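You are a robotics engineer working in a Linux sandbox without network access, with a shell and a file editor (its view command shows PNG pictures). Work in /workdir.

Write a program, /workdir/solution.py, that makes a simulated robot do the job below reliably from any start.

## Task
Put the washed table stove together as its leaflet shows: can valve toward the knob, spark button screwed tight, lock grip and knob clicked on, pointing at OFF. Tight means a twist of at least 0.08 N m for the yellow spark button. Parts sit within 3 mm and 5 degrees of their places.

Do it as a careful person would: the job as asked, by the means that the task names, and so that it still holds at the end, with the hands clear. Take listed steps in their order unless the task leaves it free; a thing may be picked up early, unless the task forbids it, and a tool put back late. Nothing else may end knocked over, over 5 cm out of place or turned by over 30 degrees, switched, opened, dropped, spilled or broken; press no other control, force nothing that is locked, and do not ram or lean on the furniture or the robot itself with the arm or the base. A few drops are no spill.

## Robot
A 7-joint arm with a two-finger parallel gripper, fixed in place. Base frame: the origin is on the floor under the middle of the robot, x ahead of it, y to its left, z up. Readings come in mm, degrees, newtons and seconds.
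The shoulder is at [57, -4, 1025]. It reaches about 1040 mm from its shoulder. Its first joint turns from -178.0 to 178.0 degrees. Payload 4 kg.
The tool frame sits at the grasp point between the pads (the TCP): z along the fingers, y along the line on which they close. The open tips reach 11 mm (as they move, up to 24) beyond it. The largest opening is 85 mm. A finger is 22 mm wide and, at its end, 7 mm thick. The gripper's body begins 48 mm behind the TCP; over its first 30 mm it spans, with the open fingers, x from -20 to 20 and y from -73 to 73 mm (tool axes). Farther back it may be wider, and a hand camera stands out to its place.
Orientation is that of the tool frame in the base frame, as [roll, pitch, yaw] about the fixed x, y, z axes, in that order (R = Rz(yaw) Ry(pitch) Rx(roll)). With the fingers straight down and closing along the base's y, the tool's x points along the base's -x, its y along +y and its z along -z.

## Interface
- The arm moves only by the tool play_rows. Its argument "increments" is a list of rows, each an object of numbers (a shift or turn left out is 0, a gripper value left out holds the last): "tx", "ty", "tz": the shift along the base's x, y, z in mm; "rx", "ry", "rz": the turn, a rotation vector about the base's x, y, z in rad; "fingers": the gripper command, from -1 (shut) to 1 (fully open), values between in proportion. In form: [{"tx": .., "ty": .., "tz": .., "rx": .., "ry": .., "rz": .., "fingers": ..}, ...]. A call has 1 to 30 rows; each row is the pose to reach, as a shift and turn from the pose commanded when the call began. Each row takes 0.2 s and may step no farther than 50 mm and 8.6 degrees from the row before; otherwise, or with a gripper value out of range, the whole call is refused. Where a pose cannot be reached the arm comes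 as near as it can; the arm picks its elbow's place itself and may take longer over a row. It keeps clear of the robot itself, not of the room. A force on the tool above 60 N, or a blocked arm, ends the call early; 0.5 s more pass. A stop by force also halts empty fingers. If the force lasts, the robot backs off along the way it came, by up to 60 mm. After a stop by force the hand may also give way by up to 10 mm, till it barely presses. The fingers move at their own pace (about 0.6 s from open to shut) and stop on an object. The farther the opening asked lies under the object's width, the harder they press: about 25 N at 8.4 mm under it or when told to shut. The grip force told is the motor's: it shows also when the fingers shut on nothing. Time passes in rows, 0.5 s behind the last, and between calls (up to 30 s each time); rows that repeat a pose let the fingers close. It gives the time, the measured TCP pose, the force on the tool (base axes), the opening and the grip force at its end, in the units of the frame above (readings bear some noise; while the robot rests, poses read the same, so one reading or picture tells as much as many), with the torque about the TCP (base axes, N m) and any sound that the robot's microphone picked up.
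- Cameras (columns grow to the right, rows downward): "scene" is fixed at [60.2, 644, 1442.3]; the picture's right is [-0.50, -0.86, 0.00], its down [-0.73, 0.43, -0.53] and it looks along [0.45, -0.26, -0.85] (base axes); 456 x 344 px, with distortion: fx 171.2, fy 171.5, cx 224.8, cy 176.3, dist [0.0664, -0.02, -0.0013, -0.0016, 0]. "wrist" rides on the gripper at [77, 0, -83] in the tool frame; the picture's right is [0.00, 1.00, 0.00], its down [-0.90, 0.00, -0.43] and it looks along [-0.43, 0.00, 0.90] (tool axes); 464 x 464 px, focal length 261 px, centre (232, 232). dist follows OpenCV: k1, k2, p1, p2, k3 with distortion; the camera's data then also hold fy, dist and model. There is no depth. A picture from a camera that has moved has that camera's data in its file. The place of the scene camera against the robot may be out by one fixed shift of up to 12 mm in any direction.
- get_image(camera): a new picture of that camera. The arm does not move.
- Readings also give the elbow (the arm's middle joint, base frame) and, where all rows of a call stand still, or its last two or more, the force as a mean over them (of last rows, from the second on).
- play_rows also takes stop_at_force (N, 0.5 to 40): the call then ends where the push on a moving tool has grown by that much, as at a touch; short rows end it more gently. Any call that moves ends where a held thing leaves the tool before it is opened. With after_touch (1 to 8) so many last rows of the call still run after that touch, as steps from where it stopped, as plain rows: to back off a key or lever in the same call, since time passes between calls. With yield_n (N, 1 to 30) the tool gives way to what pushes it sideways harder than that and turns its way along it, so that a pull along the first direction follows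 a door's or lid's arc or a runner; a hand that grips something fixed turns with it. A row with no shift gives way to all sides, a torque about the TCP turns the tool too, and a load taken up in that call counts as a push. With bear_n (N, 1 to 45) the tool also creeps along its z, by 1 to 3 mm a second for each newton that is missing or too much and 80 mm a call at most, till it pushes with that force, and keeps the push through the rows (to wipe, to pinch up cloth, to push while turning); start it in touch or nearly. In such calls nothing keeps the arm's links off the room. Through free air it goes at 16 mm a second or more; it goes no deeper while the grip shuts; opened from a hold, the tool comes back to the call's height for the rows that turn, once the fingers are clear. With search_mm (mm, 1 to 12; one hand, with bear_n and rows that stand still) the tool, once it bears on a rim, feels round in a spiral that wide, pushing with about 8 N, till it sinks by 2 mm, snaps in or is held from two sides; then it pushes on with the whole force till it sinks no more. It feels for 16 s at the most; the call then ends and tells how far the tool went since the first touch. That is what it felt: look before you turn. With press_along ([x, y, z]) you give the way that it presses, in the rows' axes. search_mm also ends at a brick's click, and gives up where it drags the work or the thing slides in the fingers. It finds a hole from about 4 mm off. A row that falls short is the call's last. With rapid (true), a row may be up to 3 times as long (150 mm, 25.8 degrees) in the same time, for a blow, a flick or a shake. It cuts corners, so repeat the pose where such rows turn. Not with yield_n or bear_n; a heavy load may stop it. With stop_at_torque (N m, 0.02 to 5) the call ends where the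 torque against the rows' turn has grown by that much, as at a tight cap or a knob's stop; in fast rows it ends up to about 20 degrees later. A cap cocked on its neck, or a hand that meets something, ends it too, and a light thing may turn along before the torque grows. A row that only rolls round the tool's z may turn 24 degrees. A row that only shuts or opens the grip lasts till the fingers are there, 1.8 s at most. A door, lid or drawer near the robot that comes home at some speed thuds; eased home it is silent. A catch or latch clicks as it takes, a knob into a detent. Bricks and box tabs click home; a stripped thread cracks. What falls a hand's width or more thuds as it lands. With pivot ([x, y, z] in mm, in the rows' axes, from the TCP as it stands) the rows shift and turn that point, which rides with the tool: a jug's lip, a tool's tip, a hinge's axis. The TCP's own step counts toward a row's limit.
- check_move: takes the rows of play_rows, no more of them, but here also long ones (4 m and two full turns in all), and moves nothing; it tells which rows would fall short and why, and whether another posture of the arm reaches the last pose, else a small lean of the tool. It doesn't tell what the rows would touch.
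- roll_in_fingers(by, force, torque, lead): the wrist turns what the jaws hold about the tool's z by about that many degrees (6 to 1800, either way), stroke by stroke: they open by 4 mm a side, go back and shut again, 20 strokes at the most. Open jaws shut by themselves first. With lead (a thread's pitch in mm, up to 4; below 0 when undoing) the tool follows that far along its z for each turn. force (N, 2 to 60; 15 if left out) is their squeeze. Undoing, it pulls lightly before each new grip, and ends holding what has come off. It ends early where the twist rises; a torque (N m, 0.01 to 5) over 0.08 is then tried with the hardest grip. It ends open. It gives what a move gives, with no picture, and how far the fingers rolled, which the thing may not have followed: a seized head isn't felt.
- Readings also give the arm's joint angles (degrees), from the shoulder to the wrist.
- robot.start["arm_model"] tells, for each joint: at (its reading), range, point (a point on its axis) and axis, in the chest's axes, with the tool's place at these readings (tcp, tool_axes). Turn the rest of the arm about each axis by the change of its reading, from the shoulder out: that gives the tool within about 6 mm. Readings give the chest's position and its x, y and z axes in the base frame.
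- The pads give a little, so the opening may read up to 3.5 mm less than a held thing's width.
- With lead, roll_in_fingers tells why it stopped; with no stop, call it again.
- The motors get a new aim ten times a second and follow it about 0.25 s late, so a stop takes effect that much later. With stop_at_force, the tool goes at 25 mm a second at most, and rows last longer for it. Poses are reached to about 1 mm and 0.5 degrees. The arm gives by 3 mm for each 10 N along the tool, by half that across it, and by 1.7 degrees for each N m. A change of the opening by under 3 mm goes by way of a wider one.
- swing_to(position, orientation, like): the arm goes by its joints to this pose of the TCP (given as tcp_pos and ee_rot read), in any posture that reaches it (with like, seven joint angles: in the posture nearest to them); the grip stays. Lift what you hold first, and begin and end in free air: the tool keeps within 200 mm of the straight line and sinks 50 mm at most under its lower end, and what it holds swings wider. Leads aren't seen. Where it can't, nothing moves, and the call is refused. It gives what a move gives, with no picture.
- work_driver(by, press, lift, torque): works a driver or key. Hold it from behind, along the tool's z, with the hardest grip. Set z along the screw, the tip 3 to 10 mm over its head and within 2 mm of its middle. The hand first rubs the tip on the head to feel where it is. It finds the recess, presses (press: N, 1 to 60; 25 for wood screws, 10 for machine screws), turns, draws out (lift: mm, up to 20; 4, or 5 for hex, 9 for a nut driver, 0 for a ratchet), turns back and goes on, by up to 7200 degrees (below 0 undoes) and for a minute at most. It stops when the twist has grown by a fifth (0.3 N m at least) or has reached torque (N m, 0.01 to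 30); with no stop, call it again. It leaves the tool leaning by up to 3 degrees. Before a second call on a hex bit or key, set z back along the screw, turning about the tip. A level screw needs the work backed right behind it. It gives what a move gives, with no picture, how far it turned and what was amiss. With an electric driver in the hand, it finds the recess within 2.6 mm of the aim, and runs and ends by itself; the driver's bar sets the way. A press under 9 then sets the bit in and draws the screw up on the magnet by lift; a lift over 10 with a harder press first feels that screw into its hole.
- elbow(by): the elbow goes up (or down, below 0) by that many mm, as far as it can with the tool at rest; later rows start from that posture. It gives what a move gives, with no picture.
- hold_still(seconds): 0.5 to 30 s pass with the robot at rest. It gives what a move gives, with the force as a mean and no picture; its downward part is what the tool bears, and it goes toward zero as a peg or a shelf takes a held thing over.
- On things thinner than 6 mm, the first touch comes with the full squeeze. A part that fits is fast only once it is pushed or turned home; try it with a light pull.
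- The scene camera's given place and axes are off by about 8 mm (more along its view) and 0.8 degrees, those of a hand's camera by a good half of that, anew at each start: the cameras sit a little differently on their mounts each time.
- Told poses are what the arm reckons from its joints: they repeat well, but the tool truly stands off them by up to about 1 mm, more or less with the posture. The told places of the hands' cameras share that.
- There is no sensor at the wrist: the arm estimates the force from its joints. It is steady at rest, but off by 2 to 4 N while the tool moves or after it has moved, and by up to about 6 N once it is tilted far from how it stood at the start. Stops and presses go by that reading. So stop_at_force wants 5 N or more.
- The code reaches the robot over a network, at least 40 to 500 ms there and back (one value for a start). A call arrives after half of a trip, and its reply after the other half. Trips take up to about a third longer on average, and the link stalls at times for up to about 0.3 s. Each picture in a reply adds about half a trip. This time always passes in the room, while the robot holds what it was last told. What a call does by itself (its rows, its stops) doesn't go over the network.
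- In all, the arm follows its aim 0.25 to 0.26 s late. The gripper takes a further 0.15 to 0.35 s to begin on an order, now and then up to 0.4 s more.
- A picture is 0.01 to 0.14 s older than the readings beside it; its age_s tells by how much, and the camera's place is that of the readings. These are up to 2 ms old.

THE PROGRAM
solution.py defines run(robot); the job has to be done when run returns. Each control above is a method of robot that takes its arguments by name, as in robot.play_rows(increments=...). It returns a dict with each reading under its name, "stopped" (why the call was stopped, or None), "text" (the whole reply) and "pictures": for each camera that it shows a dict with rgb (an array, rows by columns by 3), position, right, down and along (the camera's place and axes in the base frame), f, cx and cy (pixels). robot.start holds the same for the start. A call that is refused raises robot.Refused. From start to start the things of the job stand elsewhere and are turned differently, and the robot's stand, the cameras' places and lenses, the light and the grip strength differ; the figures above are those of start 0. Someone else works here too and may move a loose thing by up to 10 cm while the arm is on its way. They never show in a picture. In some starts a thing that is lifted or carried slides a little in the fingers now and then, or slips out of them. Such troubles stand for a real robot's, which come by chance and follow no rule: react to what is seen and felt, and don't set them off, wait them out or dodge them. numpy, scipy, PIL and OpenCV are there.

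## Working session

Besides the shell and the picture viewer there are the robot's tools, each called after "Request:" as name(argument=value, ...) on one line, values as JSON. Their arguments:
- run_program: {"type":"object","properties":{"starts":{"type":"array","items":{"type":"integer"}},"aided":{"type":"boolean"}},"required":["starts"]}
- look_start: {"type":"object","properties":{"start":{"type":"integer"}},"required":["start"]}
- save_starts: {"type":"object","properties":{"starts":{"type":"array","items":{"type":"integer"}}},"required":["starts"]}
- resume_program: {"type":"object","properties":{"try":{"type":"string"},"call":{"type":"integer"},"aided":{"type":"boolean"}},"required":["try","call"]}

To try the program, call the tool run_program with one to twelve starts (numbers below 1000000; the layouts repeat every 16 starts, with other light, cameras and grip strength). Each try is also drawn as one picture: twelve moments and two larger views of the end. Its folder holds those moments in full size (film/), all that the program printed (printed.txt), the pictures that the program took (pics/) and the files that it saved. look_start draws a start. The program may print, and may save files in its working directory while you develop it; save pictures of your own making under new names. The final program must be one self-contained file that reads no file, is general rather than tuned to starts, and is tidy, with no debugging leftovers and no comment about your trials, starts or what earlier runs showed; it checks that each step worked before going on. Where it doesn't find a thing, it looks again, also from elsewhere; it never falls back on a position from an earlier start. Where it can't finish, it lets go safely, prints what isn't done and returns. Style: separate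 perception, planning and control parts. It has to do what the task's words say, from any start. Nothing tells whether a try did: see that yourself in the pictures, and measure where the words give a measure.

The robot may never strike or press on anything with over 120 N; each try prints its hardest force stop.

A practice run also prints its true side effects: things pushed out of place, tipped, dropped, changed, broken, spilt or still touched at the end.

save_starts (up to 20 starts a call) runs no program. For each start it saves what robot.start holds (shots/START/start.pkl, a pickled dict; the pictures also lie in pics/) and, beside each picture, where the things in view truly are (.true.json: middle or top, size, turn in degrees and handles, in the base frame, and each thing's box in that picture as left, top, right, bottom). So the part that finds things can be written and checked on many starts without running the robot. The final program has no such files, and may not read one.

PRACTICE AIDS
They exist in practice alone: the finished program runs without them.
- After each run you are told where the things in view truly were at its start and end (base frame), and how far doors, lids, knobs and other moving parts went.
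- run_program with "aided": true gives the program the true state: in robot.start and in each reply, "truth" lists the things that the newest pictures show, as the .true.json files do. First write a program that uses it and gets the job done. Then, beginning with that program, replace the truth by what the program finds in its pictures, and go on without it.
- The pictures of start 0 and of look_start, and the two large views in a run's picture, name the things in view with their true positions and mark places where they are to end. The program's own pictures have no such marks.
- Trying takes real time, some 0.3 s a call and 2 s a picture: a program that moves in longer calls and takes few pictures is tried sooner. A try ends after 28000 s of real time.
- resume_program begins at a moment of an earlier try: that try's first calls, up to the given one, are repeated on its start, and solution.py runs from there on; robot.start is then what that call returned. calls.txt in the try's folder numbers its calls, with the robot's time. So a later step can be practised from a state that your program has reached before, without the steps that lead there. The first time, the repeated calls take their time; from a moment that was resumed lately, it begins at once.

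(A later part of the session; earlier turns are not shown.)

```bash
cd /workdir && cat src/z_debug.py && cat src/h_job.py
```

```text
# ---------------------------------------------------------------- development only
import pickle, time, traceback, base64, zlib
np.set_printoptions(precision=1, suppress=True, linewidth=220)
KEY={'pan':PAN,'burner head':HEAD,'burner cap':CAP,'wind ring':RING,'pot support':SUPPORT,'cradle':CRADLE,'gas can':CAN,'can cover':COVER,'battery':BATTERY,'spark':BUTTON,'lock grip':LOCK,'gas knob':KNOB,'stove case':CASE,'drying':STAND}
KINDS={k.name:k for k in KEY.values()}
LOG=dict(calls=0,shots=[],truth=None,job=None,tag='')
def twist_of(p): return np.r_[p[:3,3],rotation_vector(p)]
def state(job):
    w=job.world
    if w is None: return None
    return dict(mount=w.mount,case=w.case.pose,table=w.table,things=[(t.kind.name,t.pose,t.fitted) for t in w.things],lost=[t.lost for t in w.things],
                load=w.things.index(w.load.thing) if w.load else None,held=w.load.held if w.load else None)
_call=Hand.call
def call(self,control,**a):
    try: return _call(self,control,**a)
    finally: logcall(self,control,a)
def logcall(self,control,a):
    LOG['calls']+=1; d=self.reading; r=d['stopped']
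    extra={k:v for k,v in d.items() if k not in('t','tcp_pos','ee_rot','wrist_force','moment','width','finger_force','joint angles','elbow',"joints allow a turn about the tool's z of",'stopped','text','pictures','truth','chest position','chest axes','mean force')}
    print(f" #{LOG['calls']} {control[:5]}{len(a.get('increments',[])) or ''} t={d['t']:.0f} z={d['tcp_pos'][2]:.1f} F={np.array(d['wrist_force'])} w={d['width']}/{d['finger_force']} q3={d['joint angles'][2]:.0f}",(r or '')[:60],{k:str(v)[:300] for k,v in extra.items() if k[:7]!='stopped'} or '')
Hand.call=call
def view(self,camera='wrist'):
    L=self.robot.get_image(camera=camera); LOG['calls']+=1; pic=L['pictures'][camera]; LOG['truth']=L.get('truth')
    LOG['shots'].append(dict(pic,tag=f"#{LOG['calls']} {LOG['tag']}",truth=L.get('truth'),state=state(LOG['job']),**{k:self.reading[k] for k in('tcp_pos','ee_rot','width','joint angles')}))
    print(f" #{LOG['calls']} pic {len(LOG['shots'])-1}")
    return View(pic,self.pose,self.opening)
Hand.view=view
def truth_of(thing):
    c=[t for t in LOG['truth'] or [] for k,K in KEY.items() if k in t['name'] and K is thing.kind]
    return min(c,key=lambda t:np.linalg.norm(thing.middle-t['centre'])) if c else None
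_refit=World.refit
def refit(self,thing,views,*a,**k):
    global settle
    old=thing.pose; keep=settle; got=[]
    def spy(*a,**k): r=keep(*a,**k); got.append(r[1]); return r
    settle=spy; r=_refit(self,thing,views,*a,**k); settle=keep; t=truth_of(thing)
    print('   refit',thing.kind.name,r,np.round(got[-1],2).tolist(),twist_of(inverse(old)@thing.pose),*(('err',thing.middle-t['centre'],'tilt',t['tilt']) if t else ()))
    return r
World.refit=refit
RESUME=None
FIRST,LAST=0,15
OUT=[]
_print=print
def print(*a,**k):
    if 'file' in k: return
    OUT.append(' '.join(map(str,a)))
    if OUT[-1][:7] in ('TROUBLE','   RECO'): _print(OUT[-1][:120])
def run(robot):
    try: run1(robot)
    finally:
        open('log.txt','w').write('\n'.join(OUT)+'\n')
def run1(robot):
    states={}; t0=time.process_time()
    if RESUME:
        s=pickle.loads(zlib.decompress(base64.b64decode(RESUME))); job=Job.__new__(Job); job.hand=Hand(robot); job.arm=Arm.__new__(Arm); job.arm.__dict__.update(s['arm'])
        w=job.world=World(s['mount'],s['case']); w.table=s['table']; w.corner,w.room=s['corner'],s['room'].astype(float); LOG['calls']=s['calls']
        for k,p,f in s['things']: w.things.append(Thing(KINDS[k],p)); w.things[-1].fitted=f
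        job.planner=Planner(job.arm,w); w.ground=s['ground'] if 'ground' in s else ConvexHull(np.concatenate([carry(t.pose,t.kind.corners)[:,:2] for t in w.all_but()])).equations
    else: job=Job(robot)
    LOG['job']=job
    try:
        if not RESUME:
            job.survey(); w=job.world
            print('mount',twist_of(w.mount),'case',twist_of(w.case.pose),'missing',[k.name for k in w.missing()])
        for i in range(FIRST,LAST):
            states[i]=dict(state(job),calls=LOG['calls'],arm=job.arm.__dict__,ground=job.world.ground,corner=job.world.corner,room=np.clip(job.world.room,-100,100).astype(np.int8))
            LOG['tag']=STEPS[i].name; print('STEP',i,'calls',LOG['calls']); 
            try: job.step(STEPS[i])
            except Trouble as e:
                print('FAILED',STEPS[i].name,e); _print('FAILED',STEPS[i].name,e)
                print('TRUTH',[(t['name'],t['centre'],t['tilt'],t['yaw']) for t in LOG['truth'] or [] for k,K in KEY.items() if k in t['name'] and K is STEPS[i]])
                if STEPS[i] in (PAN,HEAD): break
    except Exception:
        print(traceback.format_exc()); _print('EXC',LOG['tag'],traceback.format_exc().strip().split('\n')[-1][:200])
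        try:
            LOG['tag']='post'; p=job.hand.pose[:3,3].copy(); job.look(); job.hand.view('scene'); job.rise(); job.look_round(np.r_[p[:2],760])
        except Exception: print(traceback.format_exc()); _print('EXC',LOG['tag'],traceback.format_exc().strip().split('\n')[-1][:200])
    print('cpu',time.process_time()-t0)
    pickle.dump(LOG['shots'],open('shots.pkl','wb')); pickle.dump(states,open('states.pkl','wb'))


TABLE_GUESS = 740.0
SURVEY = [(220, -20), (470, -20), (470, -210), (220, -210), (-50, -210), (-320, -210), (-320, -20)]
HOPS = [(0, 0), (1.2, 0), (-1.2, 0), (0, 1.1), (0, -1.1), (2.4, 0), (-2.4, 0), (1.2, 1.1), (-1.2, -1.1), (1.2, -1.1),
        (-1.2, 1.1), (0, 2.2), (0, -2.2)]
STEPS = [PAN, HEAD, CAP, RING, SUPPORT, CRADLE, CAN, COVER, BATTERY, BUTTON, LOCK, KNOB]
HELD_BY = {PAN: HEAD, HEAD: CAP, CRADLE: CAN, CAN: COVER, BATTERY: BUTTON, BUTTON: BUTTON}


class Job:
    def __init__(self, robot):
        self.hand, self.arm = Hand(robot), Arm(robot.start)
        self.world = self.planner = self.plan = None

    # ---- moving about

    def glide(self, goal):
        self.hand.play(through([self.arm.within_reach(pose) for pose in crossing(self.arm, self.hand.pose, goal, 38)]))

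    def straighten(self, drift=20):
        """Swings the elbow back upright, in steps so small that the tool stays where it is."""
        pose, joints = self.hand.pose, np.array(self.hand.reading["joint angles"])
        if abs(wrap(joints[2])) > drift:
            for share in np.linspace(0, 1, int(abs(wrap(joints[2])) / 28) + 2)[1:]:
                self.hand.swing(pose, joints + share * wrap(self.arm.joints(pose) - joints))

    def travel(self, goal, opening=None):
        """Goes to the lowest clear pose above the goal."""
        hand, widest = self.hand, max(self.hand.opening, opening or 0)
        goal = self.planner.above(goal, widest)
        for drift in (25, 0, 0):
            self.straighten(drift)
            hand.follow(self.planner.route(hand.pose, goal, widest), opening)
            if gap(hand.pose, goal) < 8 and angle_between(hand.pose, goal) < 3:
                return self.straighten()
        raise Trouble("the arm fell short")

    def rise(self):
        """Draws the hand clear of what is round it, gently at first."""
        hand, world = self.hand, self.world
        way = UP if world.load else self.planner.way_out(hand.pose, hand.opening, world.all_but())[0]
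        first = shift(*(way * (15 if way is UP else 35))) @ hand.pose
        if hand.play(between(hand.pose, first, 4), stop_at_force=25) and world.load:
            raise Trouble("it is stuck")
        hand.follow(through([hand.pose, self.planner.above(first, hand.opening)], 25))

    # ---- looking

    def look(self):
        return self.world.adopt(self.hand.view())

    def look_at_load(self):
        world, view = self.world, self.look()
        world.load.follow(view, world.hiders(self.hand.pose[:3, 3]))
        return world.adopt(view)

    def look_round(self, point, distance=280):
        views = []
        for side, lean in ((-25, 10), (0, 45), (25, 10)):
            self.travel(self.arm.viewpoint(point, distance, side, lean=lean), 85)
            views.append(self.look())
        return views

    def find_stove(self):
        near = reddest_place(self.hand.view("scene"), TABLE_GUESS + 60)
        first = self.arm.viewpoint(near - [0, 0, 60], 370)
        self.hand.swing(first, self.arm.joints(first))
        views = [self.hand.view()]
        near = reddest_place(views[0], TABLE_GUESS + 60)
        case = find_case(views[0], near - [0, 0, 60])
        for distance, side, roll, lean in ((300, 30, 0, 25), (230, 0, 100, 0), (230, 0, -100, 0), (300, -30, 0, 25)):
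            self.glide(self.arm.viewpoint(carry(case, (0, -20, 60)), distance, side, roll, lean))
            views.append(self.hand.view())
        self.world = World(*calibrate(views, case))
        self.planner = Planner(self.arm, self.world)
        return [self.world.adopt(view) for view in views]

    def survey(self):
        views = self.find_stove()
        world = self.world
        for x, y in SURVEY:
            self.glide(self.arm.viewpoint(carry(world.case.pose, (x, y, 0)), 370))
            views.append(self.look())
        self.hand.camera, self.hand.bias = reconcile(views)
        world.take_stock(views)
        world.map_obstacles(views)
        world.things += [Thing(kind, world.case.pose, lost=True) for kind in STEPS
                         for _ in range(LOOSE[kind] - sum(thing.kind is kind for thing in world.things))]

    def look_past_load(self):
        """Views from where the load hides least of the stove."""
        world, start, view, views = self.world, self.hand.pose, self.look(), []
        steps = [np.array([x, y, 110.0]) for x, y in itertools.product(range(-210, 211, 70), repeat=2)]
        steps = sorted((step for step in steps if self.arm.strain(shift(*step) @ start) < 2),
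                       key=lambda step: -world.shown(world.case, view, step))
        while steps and len(views) < 3:
            self.travel(shift(*steps[0]) @ start)
            views.append(self.look_at_load())
            steps = [step for step in steps if np.linalg.norm(step - steps[0]) > 90]
        return views

    def find_stove_again(self):
        world = self.world
        for distance in (330, 400):
            views = self.look_past_load() if world.load else self.look_round(world.case.middle, distance)
            if world.refit(world.case, views, 5, (1, 1, 0, 0, 0, 0.3)) or world.recover_case(views):
                return
        raise Trouble("the stove is not in sight")

    def recover(self, views, point):
        """Searches the views for each lost thing, the largest first."""
        world = self.world
        for thing in sorted((thing for thing in world.things if thing.lost), key=lambda thing: -thing.kind.radius):
            seats = seats_for(thing.kind, world, 1) if thing.kind in self.due()[:1] else []
            if world.recover(thing, views, point, [seated(seat) for seat in seats]):
                thing.seat = next((seat for seat in seats if thing.kind.fits(thing.pose, seated(seat))), None)

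    def review(self, point, distance=280):
        """Looks afresh at what is round a point, and searches there for what is no longer where it was."""
        world, point = self.world, np.r_[point[:2], self.world.table + 40]
        views = self.look_round(point, distance)
        if world.in_sight(world.case, views) and not world.refit(world.case, views, 5, (1, 1, 0, 0, 0, 0.3)):
            self.find_stove_again()
        self.recover(views, point)
        fitted = [thing.kind for thing in world.things if thing.seat]
        moved = [thing for thing in world.near(point, 130, world.case)
                 if not (thing.seat and HELD_BY.get(thing.kind) in fitted) and world.in_sight(thing, views)
                 and not (world.sits(thing, seated(thing.seat), views) if thing.seat else world.refit(thing, views))]
        for thing in moved:
            thing.lost, thing.seat = True, None
        if moved:
            self.recover(views, point)

    def seek(self, thing):
        """Searches the table for a lost thing, from where it was last seen outward."""
        places = [carry(self.world.case.pose, (x, y, 0)) for x, y in SURVEY + [(-75, 0), (75, 0)]]
        places.sort(key=lambda place: np.linalg.norm(place - thing.middle))
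        for distance, place in itertools.product((280, 220), places):
            self.review(place, distance)
            if not thing.lost:
                return
        raise Failure(f"the {thing.kind.name} is not to be found")

    # ---- handling

    def pick(self, plan):
        hand, world, thing, grip = self.hand, self.world, plan.thing, plan.grip
        way = self.planner.way_out(thing.pose @ grip.tool, grip.wide, world.all_but())[0]

        def hovering(height):
            tool, top = thing.pose @ grip.tool, carry(thing.pose, thing.kind.corners)[:, 2].max()
            lowest = carry(tool, (0, 0, tip_reach(grip.wide)))[2] - 11 * np.hypot(*tool[:2, 2])
            return shift(*(way * (top + height - lowest) / way[2])) @ tool

        self.travel(hovering(12), grip.wide)
        for height in (12, 6):
            view = self.look()
            if world.in_sight(thing, [view]) and not world.refit(thing, [view]) and not thing.doubted:
                thing.doubted = True
                raise Trouble("it is not where it was")
            hand.move(hovering(height))
        tool, thing.doubted = thing.pose @ grip.tool, False
        if hand.feel(tool, 4, way) or not hand.grip(grip.width):
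            self.planner.failed.append(tool)
            world.phantoms += [thing.middle] * (hand.opening < 1)
            hand.open(grip.wide)
            raise Trouble("the fingers did not get hold of it")
        view = self.look()
        world.refit(thing, [view], 5, (0.3, 0.3, 0.02, 0.1, 0.1, 0.5) if world.rested(thing.kind, thing.pose) is not None
                    else (1, 1, 0.7, 2, 2, 2))
        world.load = Load(thing, carry(inverse(grip.tool), grip.touch), view)
        self.rise()

    def tool_at(self, seat, height, aside=(0, 0)):
        """The pose that holds the load so far above its seat, and so far along and across the pads."""
        tool = seated(seat, height) @ inverse(self.world.load.held)
        across = unit(tool[:3, 1] * [1, 1, 0])
        return shift(*(aside[0] * np.cross([0, 0, 1], across) + aside[1] * across)) @ tool

    def sight_seat(self, seat, views, anchor):
        """Follows the stove and the bearer of the seat; returns False if the newest view denies the stove's place."""
        world = self.world
        world.place(world.case, anchor)
        shown = [world.shown(world.case, view) for view in views]
        if shown[-1] > 30 and not world.refit(world.case, views[-1:], 4, (0.3, 0.3, 0, 0, 0, 0.1), 0.0):
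            return False
        if sum(shown) > 150:
            world.refit(world.case, views, 5, (0.3, 0.3, 0, 0, 0, 0.1))
        else:
            world.refit(world.case, views, 0, (0.1, 0.1, 0, 0, 0, 0.03))
        if seat.host is not world.case:
            world.refit(seat.host, views, 3, (0.3, 0.3, 0, 0, 0, 0.2), 0.4)
        return True

    def approach(self, seat, sure=False):
        """Brings the load right over its seat."""
        self.travel(self.tool_at(seat, seat.entry + 15))
        views, anchor = [], self.world.case.pose
        for height in (seat.entry + 12, seat.entry + 4):
            views.append(self.look_at_load())
            if seat.host and not self.sight_seat(seat, views, anchor) and not sure:
                self.rise()
                self.find_stove_again()
                return self.approach(seat, True)
            self.hand.move(self.tool_at(seat, height))

    def insert(self, plan, hops):
        """Sinks the load into its seat, a little aside each time that it meets a rim; returns whether it is in."""
        hand, load, seat, kind = self.hand, self.world.load, plan.seat, plan.thing.kind
        clicks = seat.host and kind in (LOCK, KNOB)
        for k, aside in enumerate(hops):
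            if k:
                raised = shift(z=self.tool_at(seat, seat.entry + 8)[2, 3] - hand.pose[2, 3]) @ hand.pose
                hand.play(between(hand.pose, raised, 10) + between(raised, self.tool_at(seat, seat.entry + 4, aside), 2))
            hand.sounds.clear()
            hand.feel(self.tool_at(seat, plan.drop or (-6 if clicks else -2), aside), 1.5)
            self.look_at_load()
            short = (carry(hand.pose @ load.held, kind.corners) - carry(seated(seat, plan.drop), kind.corners))[:, 2].max()
            if "snap" in hand.sounds if clicks else short < seat.caught:
                return True
        return False

    def put(self, plan):
        hand, world, seat = self.hand, self.world, plan.seat
        self.approach(seat)
        if not self.insert(plan, HOPS[:5]):
            self.rise()
            self.find_stove_again()
            self.approach(seat, True)
            if not self.insert(plan, HOPS):
                raise Trouble("it does not go in")
        hand.open(plan.grip.loose)
        plan.thing.pose, world.load = seated(seat), None
        if plan.thing.kind is BUTTON and seat.host:
            self.screw(plan)
        self.rise()
        hand.open(85)

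    def screw(self, plan):
        """Screws the button tight; undoes it again if it jams early or never gets tight."""
        hand, rolled = self.hand, 0
        for tips in (81, 79.5, 78.5, 78.5, 78.5):
            hand.open(plan.grip.loose + 4)
            hand.move(flat(*plan.thing.pose[:2, 3], self.world.table + tips + tip_reach(plan.grip.width),
                           yaw_of(hand.pose) + 180) @ DOWN)
            stopped = hand.call("roll_in_fingers", by=800, force=25, torque=0.15, lead=1.5)
            rolled += hand.reading["fingers rolled"]
            if stopped and hand.reading["fingers rolled"] < 60 and rolled > 500:
                return
        hand.call("roll_in_fingers", by=-1800, force=25, lead=-1.5)
        hand.open(plan.grip.loose)
        raise Trouble("it does not screw in")

    def check(self, plan):
        """Notes the part as fitted if a picture shows it in its seat; the button has shown that by getting tight."""
        world, thing, seat, views = self.world, plan.thing, plan.seat, [self.look()]
        world.refit(world.case, views, 5, (0.5, 0.5, 0, 0, 0, 0.2), 0.5)
        if world.sits(thing, seated(seat), views) and "pop" not in self.hand.sounds or thing.kind is BUTTON:
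            thing.seat = seat

    def let_go(self):
        """Sets a held part down in a free place, and draws the hand clear."""
        hand, world, plan = self.hand, self.world, self.plan
        if world.load and hand.held_width:
            try:
                self.rise()
                self.put(self.planner.aside(plan.thing, plan.grip._replace(tool=inverse(world.load.held)))
                         or plan._replace(seat=Seat(None, plan.thing.pose, 0, np.inf), drop=0))
            except Trouble:
                if hand.held_width:
                    hand.feel(shift(z=-200) @ hand.pose, 5)
        if world.load:
            plan.thing.pose, plan.thing.lost, world.load = hand.pose @ world.load.held, True, None
        hand.open(max(plan.grip.loose, hand.opening))
        self.rise()

    # ---- the job

    def due(self):
        """The kinds of which a part is still to be fitted, in the leaflet's order."""
        return [kind for kind in STEPS if any(thing.kind is kind and not thing.seat for thing in self.world.things)]

    def attempt(self, kind):
        """Tries to bring a part of this kind to its seat or nearer to it; an unfinished plan is cleared up first."""
        things = [thing for thing in self.world.things if thing.kind is kind and not thing.seat]
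        if self.plan:
            self.let_go()
            point, self.plan = self.plan.thing.middle, None
            self.review(point)
        elif any(thing.lost for thing in things):
            self.seek(next(thing for thing in things if thing.lost))
        elif plan := self.planner.next_move(kind):
            self.plan = plan
            self.pick(plan)
            self.put(plan)
            self.plan = None
            if plan.seat.host:
                self.check(plan)
            if not plan.thing.seat:
                plan.thing.lost = True
                self.review(plan.thing.middle)
        else:
            things[0].lost = True
            self.review(things[0].middle)

    def assemble(self):
        attempts = Counter()
        while self.due():
            kind = self.due()[0]
            attempts[kind] += 1
            if attempts[kind] > 12 + 4 * LOOSE[kind]:
                raise Failure(f"the {kind.name} could not be fitted")
            try:
                self.attempt(kind)
                if not self.due():
                    self.review(self.world.case.middle)
            except Trouble as trouble:
                print(f"{kind.name}: {trouble}")
```

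```bash
cd /workdir && cat src/a_geo.py src/b_shape.py
```

```text
import functools
import heapq
import itertools
import operator
from collections import Counter, namedtuple

import cv2
import numpy as np
from scipy import ndimage
from scipy.spatial import ConvexHull
from scipy.spatial.transform import Rotation


# ======================================================================================
# Geometry. A pose is a 4 x 4 matrix; lengths are in mm and angles in degrees.
# ======================================================================================

def shift(x=0.0, y=0.0, z=0.0):
    pose = np.eye(4)
    pose[:3, 3] = x, y, z
    return pose


def turn(x=0.0, y=0.0, z=0.0):
    """The turn with this rotation vector."""
    pose = np.eye(4)
    pose[:3, :3] = cv2.Rodrigues(np.radians([float(x), float(y), float(z)]))[0]
    return pose


def twist(six):
    return shift(*six[:3]) @ turn(*six[3:])


def flat(x, y, z, yaw=0.0):
    return shift(x, y, z) @ turn(z=yaw)


def inverse(pose):
    back = np.eye(4)
    back[:3, :3] = pose[:3, :3].T
    back[:3, 3] = -pose[:3, :3].T @ pose[:3, 3]
    return back


def carry(pose, points):
    return np.asarray(points, float) @ pose[:3, :3].T + pose[:3, 3]


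def rotation_vector(pose):
    return Rotation.from_matrix(pose[:3, :3]).as_rotvec(degrees=True)


def blend(a, b, share):
    """The pose at this share of the way from a to b."""
    way, rotation = b[:3, 3] - a[:3, 3], rotation_vector(b @ inverse(a))
    return shift(*(a[:3, 3] + way * share)) @ turn(*(rotation * share)) @ shift(*-a[:3, 3]) @ a


def angle_between(a, b):
    return np.linalg.norm(rotation_vector(b @ inverse(a)))


def yaw_of(pose):
    return np.degrees(np.arctan2(pose[1, 0], pose[0, 0]))


def tilt_of(pose):
    return np.degrees(np.arccos(np.clip(pose[2, 2], -1, 1)))


def wrap(angle, period=360.0):
    return (angle + period / 2) % period - period / 2


def gap(a, b):
    return np.linalg.norm(a[:3, 3] - b[:3, 3])


def unit(vectors):
    return vectors / np.maximum(np.linalg.norm(vectors, axis=-1, keepdims=True), 1e-9)


def some(array, most):
    """At most so many rows, evenly chosen."""
    return array[np.linspace(0, len(array) - 1, min(len(array), most)).astype(int)]


def circle(radius, z, count):
    angle = np.arange(count) * 2 * np.pi / count
    return np.c_[radius * np.cos(angle), radius * np.sin(angle), np.full(count, z)]


def rectangle(x0, x1, y0, y1, z):
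    return np.array([[x0, y0, z], [x1, y0, z], [x1, y1, z], [x0, y1, z]], float)


# ======================================================================================
# Models of the hand, the stove and its parts. Each part stands on z = 0 of its own frame.
# ======================================================================================

class Shape:
    """A rigid thing: convex solids, the edges that a picture shows, and round walls with an outline."""

    def __init__(self, spacing=3.0):
        self.spacing = spacing
        self.points, self.tangents = np.zeros((0, 3)), np.zeros((0, 3))
        self.planes, self.first_plane = np.zeros((0, 4)), []
        self.corners, self.barrels = [], []

    def solid(self, corners):
        corners = np.asarray(corners, float)
        self.first_plane.append(len(self.planes))
        self.planes = np.r_[self.planes, np.unique(ConvexHull(corners).equations.round(5), axis=0)]
        self.corners.append(corners)
        return self

    def line(self, a, b):
        a, b = np.asarray(a, float), np.asarray(b, float)
        count = self.count(np.linalg.norm(b - a))
        along = (np.arange(count) + 1.0) / (count + 1)
        self.points = np.r_[self.points, a + along[:, None] * (b - a)]
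        self.tangents = np.r_[self.tangents, np.tile(unit(b - a), (count, 1))]
        return self

    def count(self, length):
        return max(1, int(length / self.spacing))

    def loop(self, corners):
        for a, b in zip(corners, np.roll(corners, -1, axis=0)):
            self.line(a, b)
        return self

    def hoop(self, radius, z, at=(0, 0)):
        round_ = circle(1.0, 0.0, max(12, self.count(2 * np.pi * radius)))
        self.points = np.r_[self.points, round_ * radius + [*at, z]]
        self.tangents = np.r_[self.tangents, np.cross([0, 0, 1], round_)]
        return self

    def prism(self, lower, upper):
        self.solid(np.r_[lower, upper]).loop(lower).loop(upper)
        for a, b in zip(lower, upper):
            self.line(a, b)
        return self

    def box(self, x0, x1, y0, y1, z0, z1, edges=True):
        lower, upper = rectangle(x0, x1, y0, y1, z0), rectangle(x0, x1, y0, y1, z1)
        return self.prism(lower, upper) if edges else self.solid(np.r_[lower, upper])

    def extrusion(self, outline, y0, y1):
        """The solid between two planes across y, with a convex outline given as (x, z)."""
        return self.solid([[x, y, z] for x, z in outline for y in (y0, y1)])

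    def profile(self, outline, y0, y1):
        """The edges of such a solid."""
        for y in (y0, y1):
            self.loop(np.array([[x, y, z] for x, z in outline], float))
        for x, z in outline:
            self.line((x, y0, z), (x, y1, z))
        return self

    def walls(self, outer, inner, height):
        """The solid between two loops of corners, from their level upward."""
        for k in range(len(outer)):
            foot = np.array([outer[k - 1], outer[k], inner[k], inner[k - 1]])
            self.solid(np.r_[foot, foot + [0, 0, height]])
        return self

    def rim(self, outer, inner, height):
        self.walls(outer, inner, height)
        return self.loop(outer + [0, 0, height]).loop(inner + [0, 0, height])

    def cylinder(self, radius, z0, z1, bore=0.0, at=(0, 0), top_radius=None):
        top_radius, middle = top_radius or radius, np.array([*at, 0.0])
        if bore:
            self.walls(circle(radius, z0, 12) + middle, circle(bore * 1.035, z0, 12) + middle, z1 - z0)
            self.hoop(bore, z1, at)
        else:
            self.solid(np.r_[circle(radius, z0, 16), circle(top_radius, z1, 16)] + middle)
        self.barrels.append((middle, radius, z0, top_radius, z1, self.count(1.5 * (z1 - z0))))
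        return self.hoop(radius, z0, at).hoop(top_radius, z1, at)

    def edges_from(self, eye):
        """Points and directions of the edges and outlines, as seen from a place in the shape's frame."""
        points, tangents = [self.points], [self.tangents]
        for middle, r0, z0, r1, z1, count in self.barrels:
            away = (eye - middle)[:2]
            distance = np.linalg.norm(away)
            radius = r0 + (r1 - r0) * (eye[2] - z0) / (z1 - z0)
            if distance <= abs(radius) * 1.2:
                continue
            for side in (-1, 1):
                angle = np.arctan2(away[1], away[0]) + side * np.arccos(radius / distance)
                out = np.array([np.cos(angle), np.sin(angle), 0.0])
                a, b = middle + r0 * out + [0, 0, z0], middle + r1 * out + [0, 0, z1]
                points.append(a + ((np.arange(count) + 1.0) / (count + 1))[:, None] * (b - a))
                tangents.append(np.tile(unit(b - a), (count, 1)))
        return np.concatenate(points), np.concatenate(tangents)

    def hides(self, eye, points, grown=-0.4):
        """Whether the shape, grown by so much, lies on the way from the eye to each point."""
        if not self.corners:
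            return np.zeros(len(points), bool)
        height = (self.planes[:, :3] @ eye + self.planes[:, 3] - grown).astype(np.float32)[:, None]
        slope = self.planes[:, :3].astype(np.float32) @ (points - eye).T.astype(np.float32)
        slope[slope == 0] = 1e-9
        crossing = -height / slope
        enter = np.maximum.reduceat(np.where(slope < 0, crossing, 0), self.first_plane)
        leave = np.minimum.reduceat(np.where(slope > 0, crossing, 1), self.first_plane)
        return (enter < leave).any(axis=0)

    def filling(self, count):
        """Points spread through the solids, the same ones at each call."""
        corners = np.concatenate(self.corners)
        points = np.random.default_rng(0).uniform(corners.min(axis=0), corners.max(axis=0), (20 * count, 3))
        return points[self.distance(points) < -0.3][:count]

    def skin(self, spacing):
        """Points on the faces of the solids."""
        points = []
        for corners in self.corners:
            for a, b, c in corners[ConvexHull(corners).simplices]:
                count = int(max(np.linalg.norm(b - a), np.linalg.norm(c - a), np.linalg.norm(c - b)) / spacing) + 1
                u, v = np.nonzero(np.tri(count + 1)[::-1])
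                points.append(a + np.outer(u, b - a) / count + np.outer(v, c - a) / count)
        points = np.concatenate(self.corners + points)
        first = np.unique(np.rint(points / (0.7 * spacing)), axis=0, return_index=True)[1]
        return points[np.union1d(first, np.arange(sum(map(len, self.corners))))]

    def distance(self, points):
        """About how far each point lies outside the shape; below zero inside."""
        heights = self.planes[:, :3] @ points.T + self.planes[:, 3:]
        return np.maximum.reduceat(heights, self.first_plane).min(axis=0)


def lying(shape, lean):
    """The pose in which a shape rests on the table when it is turned over by this rotation."""
    corners = carry(lean, np.concatenate(shape.corners))
    middle = (corners.min(axis=0) + corners.max(axis=0)) / 2
    return shift(-middle[0], -middle[1], -corners[:, 2].min()) @ lean


def tip_reach(opening):
    """How far the finger tips reach beyond the TCP."""
    return np.sqrt(57.5 ** 2 - (opening / 2 - 5.5) ** 2) - 33.0


def hand_shape(opening):
    """The fingers and the gripper's body, in the tool frame."""
    hand, half, tip = Shape(), opening / 2, tip_reach(opening)
    for side in (-1, 1):
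        def slab(width, outline):
            hand.solid([[x, side * y, z] for x in (-width, width) for y, z in outline])
        slab(11, [(half, tip), (half + 7, tip), (half + 8, tip - 38), (half, tip - 38)])
        slab(12, [(half + 7, tip - 13), (half + 14, tip - 22), (half + 31, tip - 48), (half + 31, tip - 58),
                  (half + 2, tip - 46)])
        slab(19, [(half + 14, tip - 40), (half + 3, tip - 38), (half + 1, tip - 46), (8, -80), (half + 31, tip - 60)])
    return hand.box(-37, 37, -42, 42, -140, -62, edges=False)


@functools.lru_cache(maxsize=None)
def hand_bulk(opening):
    """The hand with its camera and the wrist, and points on its surface."""
    hand = hand_shape(opening)
    points = hand.skin(9.0)
    rest = Shape().box(30, 102, -28, 28, -125, -68, edges=False).cylinder(46, -290, -140)
    for corners in rest.corners:
        hand.solid(corners)
    return hand, np.r_[points, rest.skin(20.0)]


BURNER_AT, BAY_AT = (-52.6, 12.7), (92.5, 31.6)
TUBE_AT, KNOB_AT, LOCK_AT = (62.0, -74.1), (120.1, -72.0), (2.0, -93.1)
DECK, LEDGE, BAY_FLOOR, PAN_FLOOR = 58.0, 54.0, 9.5, 3.5


def case_shape():
    case = Shape(spacing=5.0)
    case.box(-145, 42.8, -105, 105, 6, DECK, edges=False).box(42, 145, -105, -39.2, 6, DECK, edges=False)
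    case.walls(rectangle(40.1, 145, -42, 105, 6), rectangle(45.7, 139.3, -36.2, 99.5, 6), LEDGE - 6)
    case.box(45, 145, -37, 105, 6, BAY_FLOOR, edges=False).loop(rectangle(45.7, 139.3, -36.2, 99.5, BAY_FLOOR))
    case.line((-145, -105, DECK), (145, -105, DECK)).loop(rectangle(-145, 145, -105, 105, 6))
    case.line((-145, -105, DECK), (-145, -80, DECK)).line((145, -105, DECK), (145, -42, DECK))
    for x, y, _ in rectangle(-145, 145, -105, 105, 0):
        case.line((x, y, 6), (x, y, DECK))
    case.rim(rectangle(-145, 40.1, -79.6, 105, DECK), rectangle(-140.4, 35.1, -75.2, 100.3, DECK), 6)
    case.rim(rectangle(40.1, 145, -42, 105, LEDGE), rectangle(42.8, 142.1, -39.2, 102.3, LEDGE), 10)
    case.spacing = 2.5
    case.cylinder(20, DECK, 73.8, 10.4, BURNER_AT).cylinder(10.5, DECK, 67.8, 7.9, TUBE_AT)
    return case.cylinder(2.9, DECK, 70, at=KNOB_AT).cylinder(2.9, DECK, 70, at=LOCK_AT)


def pan_shape():
    pan = Shape(spacing=4.0)
    outer = rectangle(-85.8, 85.8, -85.8, 85.8, 0)
    pan.rim(outer, rectangle(-83.4, 83.4, -83.4, 83.4, 0), 17.8).loop(outer)
    for k in range(4):
        quarter, slot = turn(z=90 * k), turn(z=45 + 90 * k)
        pan.solid(carry(quarter, np.r_[rectangle(-85, 22, 22, 85, 0), rectangle(-85, 22, 22, 85, PAN_FLOOR)]))
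        pan.rim(carry(slot, rectangle(58.2, 99.4, -9.4, 9.4, PAN_FLOOR)),
                carry(slot, rectangle(60.5, 97.1, -7.1, 7.1, PAN_FLOOR)), 11.5)
    return pan.cylinder(39.5, PAN_FLOOR, 9.1, 37.4).hoop(22.1, PAN_FLOOR)


def support_shape():
    support = Shape(spacing=2.0)
    support.extrusion([(-5, 0), (29, 0), (29, 40), (23, 48), (-5, 48)], -6, 6)
    support.extrusion([(-29, 38), (-5, 34), (-5, 48), (-29, 48)], -6, 6)
    return support.profile([(-4.7, 0), (28.8, 0), (28.8, 40), (23.2, 47.7), (-28.7, 47.7), (-28.7, 38.1), (-4.7, 34)],
                           -5.7, 5.7)


def cradle_shape():
    cradle = Shape().box(-45, 45, -66, 66, 0, 2, edges=False).loop(rectangle(-45.3, 45.3, -66.3, 66.3, 2))
    for side, (y0, y1) in itertools.product((-1, 1), ((-38, -26), (26, 38))):
        wedge = [(side * 15.6, 2), (side * 39.9, 2), (side * 39.9, 27.3), (side * 15.6, 6)]
        cradle.extrusion(wedge, y0, y1).profile(wedge, y0, y1)
    return cradle


def can_shape():
    can = Shape().cylinder(32.7, 0, 98.4).hoop(32.7, 4.4).hoop(32.7, 20.3)
    can.cylinder(16.5, 117.6, 123.6).cylinder(2.8, 123.6, 129.5)
    return can.solid(np.r_[circle(32.5, 98, 16), circle(31.5, 107, 16), circle(25, 115, 16), circle(16, 118, 16)])


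def chamfered_shape(radius, shoulder, top_radius, height):
    return Shape(spacing=1.5).cylinder(radius, 0, shoulder).cylinder(radius, shoulder, height, top_radius=top_radius)


class Kind:
    """A kind of thing: its shape, its colour, and the ways in which it can rest on the table.

    period is the turn about its z after which it looks the same, 0 for a round thing.
    coloured is the range of heights that bears the colour, and cover the share of it that shows the colour.
    leans are the turns that lay it over into its other rests.
    """

    def __init__(self, name, shape, tint, period=0, coloured=(0, 999), cover=0.7, merit=0.2, leans=()):
        self.name, self.shape, self.tint, self.period, self.cover = name, shape, tint, period, cover
        self.merit, self.filling = merit, (filling := shape.filling(150))
        self.marks = filling[(filling[:, 2] > coloured[0]) & (filling[:, 2] < coloured[1])][:24]
        self.corners = np.concatenate(shape.corners)
        self.middle = (self.corners.min(axis=0) + self.corners.max(axis=0)) / 2
        self.radius = np.linalg.norm(self.corners - self.middle, axis=1).max()
        self.skin, self.round = shape.skin(25.0), bool(shape.barrels) and period in (0, 360)
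        self.rests = [np.eye(4)] + [lying(shape, turn(*lean)) for lean in leans]
        self.usual_rests = self.rests[:1]

    def astray(self, pose, wanted):
        """By how many mm and degrees the thing at a pose is off another."""
        error = inverse(wanted) @ pose
        angle = np.hypot(tilt_of(error), wrap(yaw_of(error), self.period) if self.period else 0)
        return np.linalg.norm(carry(error, self.middle) - self.middle), angle

    def fits(self, pose, wanted):
        off, angle = self.astray(pose, wanted)
        return off < 2.7 and angle < 4.0

    def attitudes(self, step, least, most):
        """Orientations, so many degrees apart, that lean away from the nearest rest by an angle between the two."""
        count = int(41253 / step ** 2)
        for k in range(count):
            tilt, heading = np.degrees(np.arccos(1 - (2 * k + 1) / count)), 137.508 * k
            for spin in [heading] if self.round else np.arange(0, self.period - step / 2, step):
                attitude = turn(z=heading) @ turn(y=tilt) @ turn(z=spin - heading)
                nearest = max(attitude[2, :3] @ rest[2, :3] for rest in self.rests)
                if least <= np.degrees(np.arccos(min(nearest, 1))) < most:
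                    yield attitude


SIDE, BACK = (0, 90, 0), (0, 180, 0)
CASE = Kind("stove case", case_shape(), "red", 360, coloured=(40, 58), cover=0.3, merit=0.08)
STAND = Kind("drying stand", Shape().box(-30, 30, -30, 30, 0, 5).cylinder(16, 5, 20, 11), "grey", 90)
PAN = Kind("drip pan", pan_shape(), "grey", 90)
HEAD = Kind("burner head", Shape(spacing=2).cylinder(9.7, 0, 18).cylinder(22, 18, 22, top_radius=26)
            .cylinder(26.6, 22, 33.7, 20.7), "grey", leans=[(0, 50, 0), SIDE, BACK])
HEAD.usual_rests = HEAD.rests[:2] + [shift(z=5)]
CAP = Kind("burner cap", Shape(spacing=2).cylinder(19.5, 0, 6).cylinder(25.7, 6, 13.5)
           .solid(np.r_[circle(25, 13.5, 16), circle(8, 16, 16)]), "yellow", leans=[SIDE, BACK])
RING = Kind("wind ring", Shape().cylinder(43.9, 0, 26, 41.4), "black", cover=0.5, leans=[SIDE])
SUPPORT = Kind("pot support", support_shape(), "black", 360, cover=0.55, leans=[(90, 0, 0), (-90, 0, 0), SIDE, BACK])
CRADLE = Kind("can cradle", cradle_shape(), "grey", 180, merit=0.13)
CAN = Kind("gas can", can_shape(), "orange", coloured=(20, 60), cover=0.2, merit=0.15, leans=[SIDE])
COVER = Kind("can cover", Shape().box(-48.5, 48.5, -70, 70, 0, 29).box(-6, 6, -25, 25, 29, 45), "black", 180,
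             merit=0.15)
BATTERY = Kind("battery", Shape(spacing=1.5).cylinder(7, 0, 49.5).hoop(7, 36), "green", coloured=(0, 28), cover=0.3,
               merit=0.09, leans=[SIDE, BACK])
BUTTON = Kind("spark button", chamfered_shape(13.8, 22.5, 11.7, 27), "yellow", leans=[SIDE, BACK])
LOCK = Kind("lock grip", chamfered_shape(9.8, 19.5, 6.7, 24.6), "blue", leans=[SIDE, BACK])
KNOB = Kind("gas knob", chamfered_shape(17, 13, 16, 18.5).loop(rectangle(1, 15, -1.7, 1.7, 18.8)), "black", 360,
            cover=0.45, leans=[SIDE, BACK])
LOOSE = {PAN: 1, HEAD: 1, CAP: 1, RING: 1, SUPPORT: 4, CRADLE: 1, CAN: 1, COVER: 1, BATTERY: 1, BUTTON: 1, LOCK: 1,
         KNOB: 1, STAND: 1}
```

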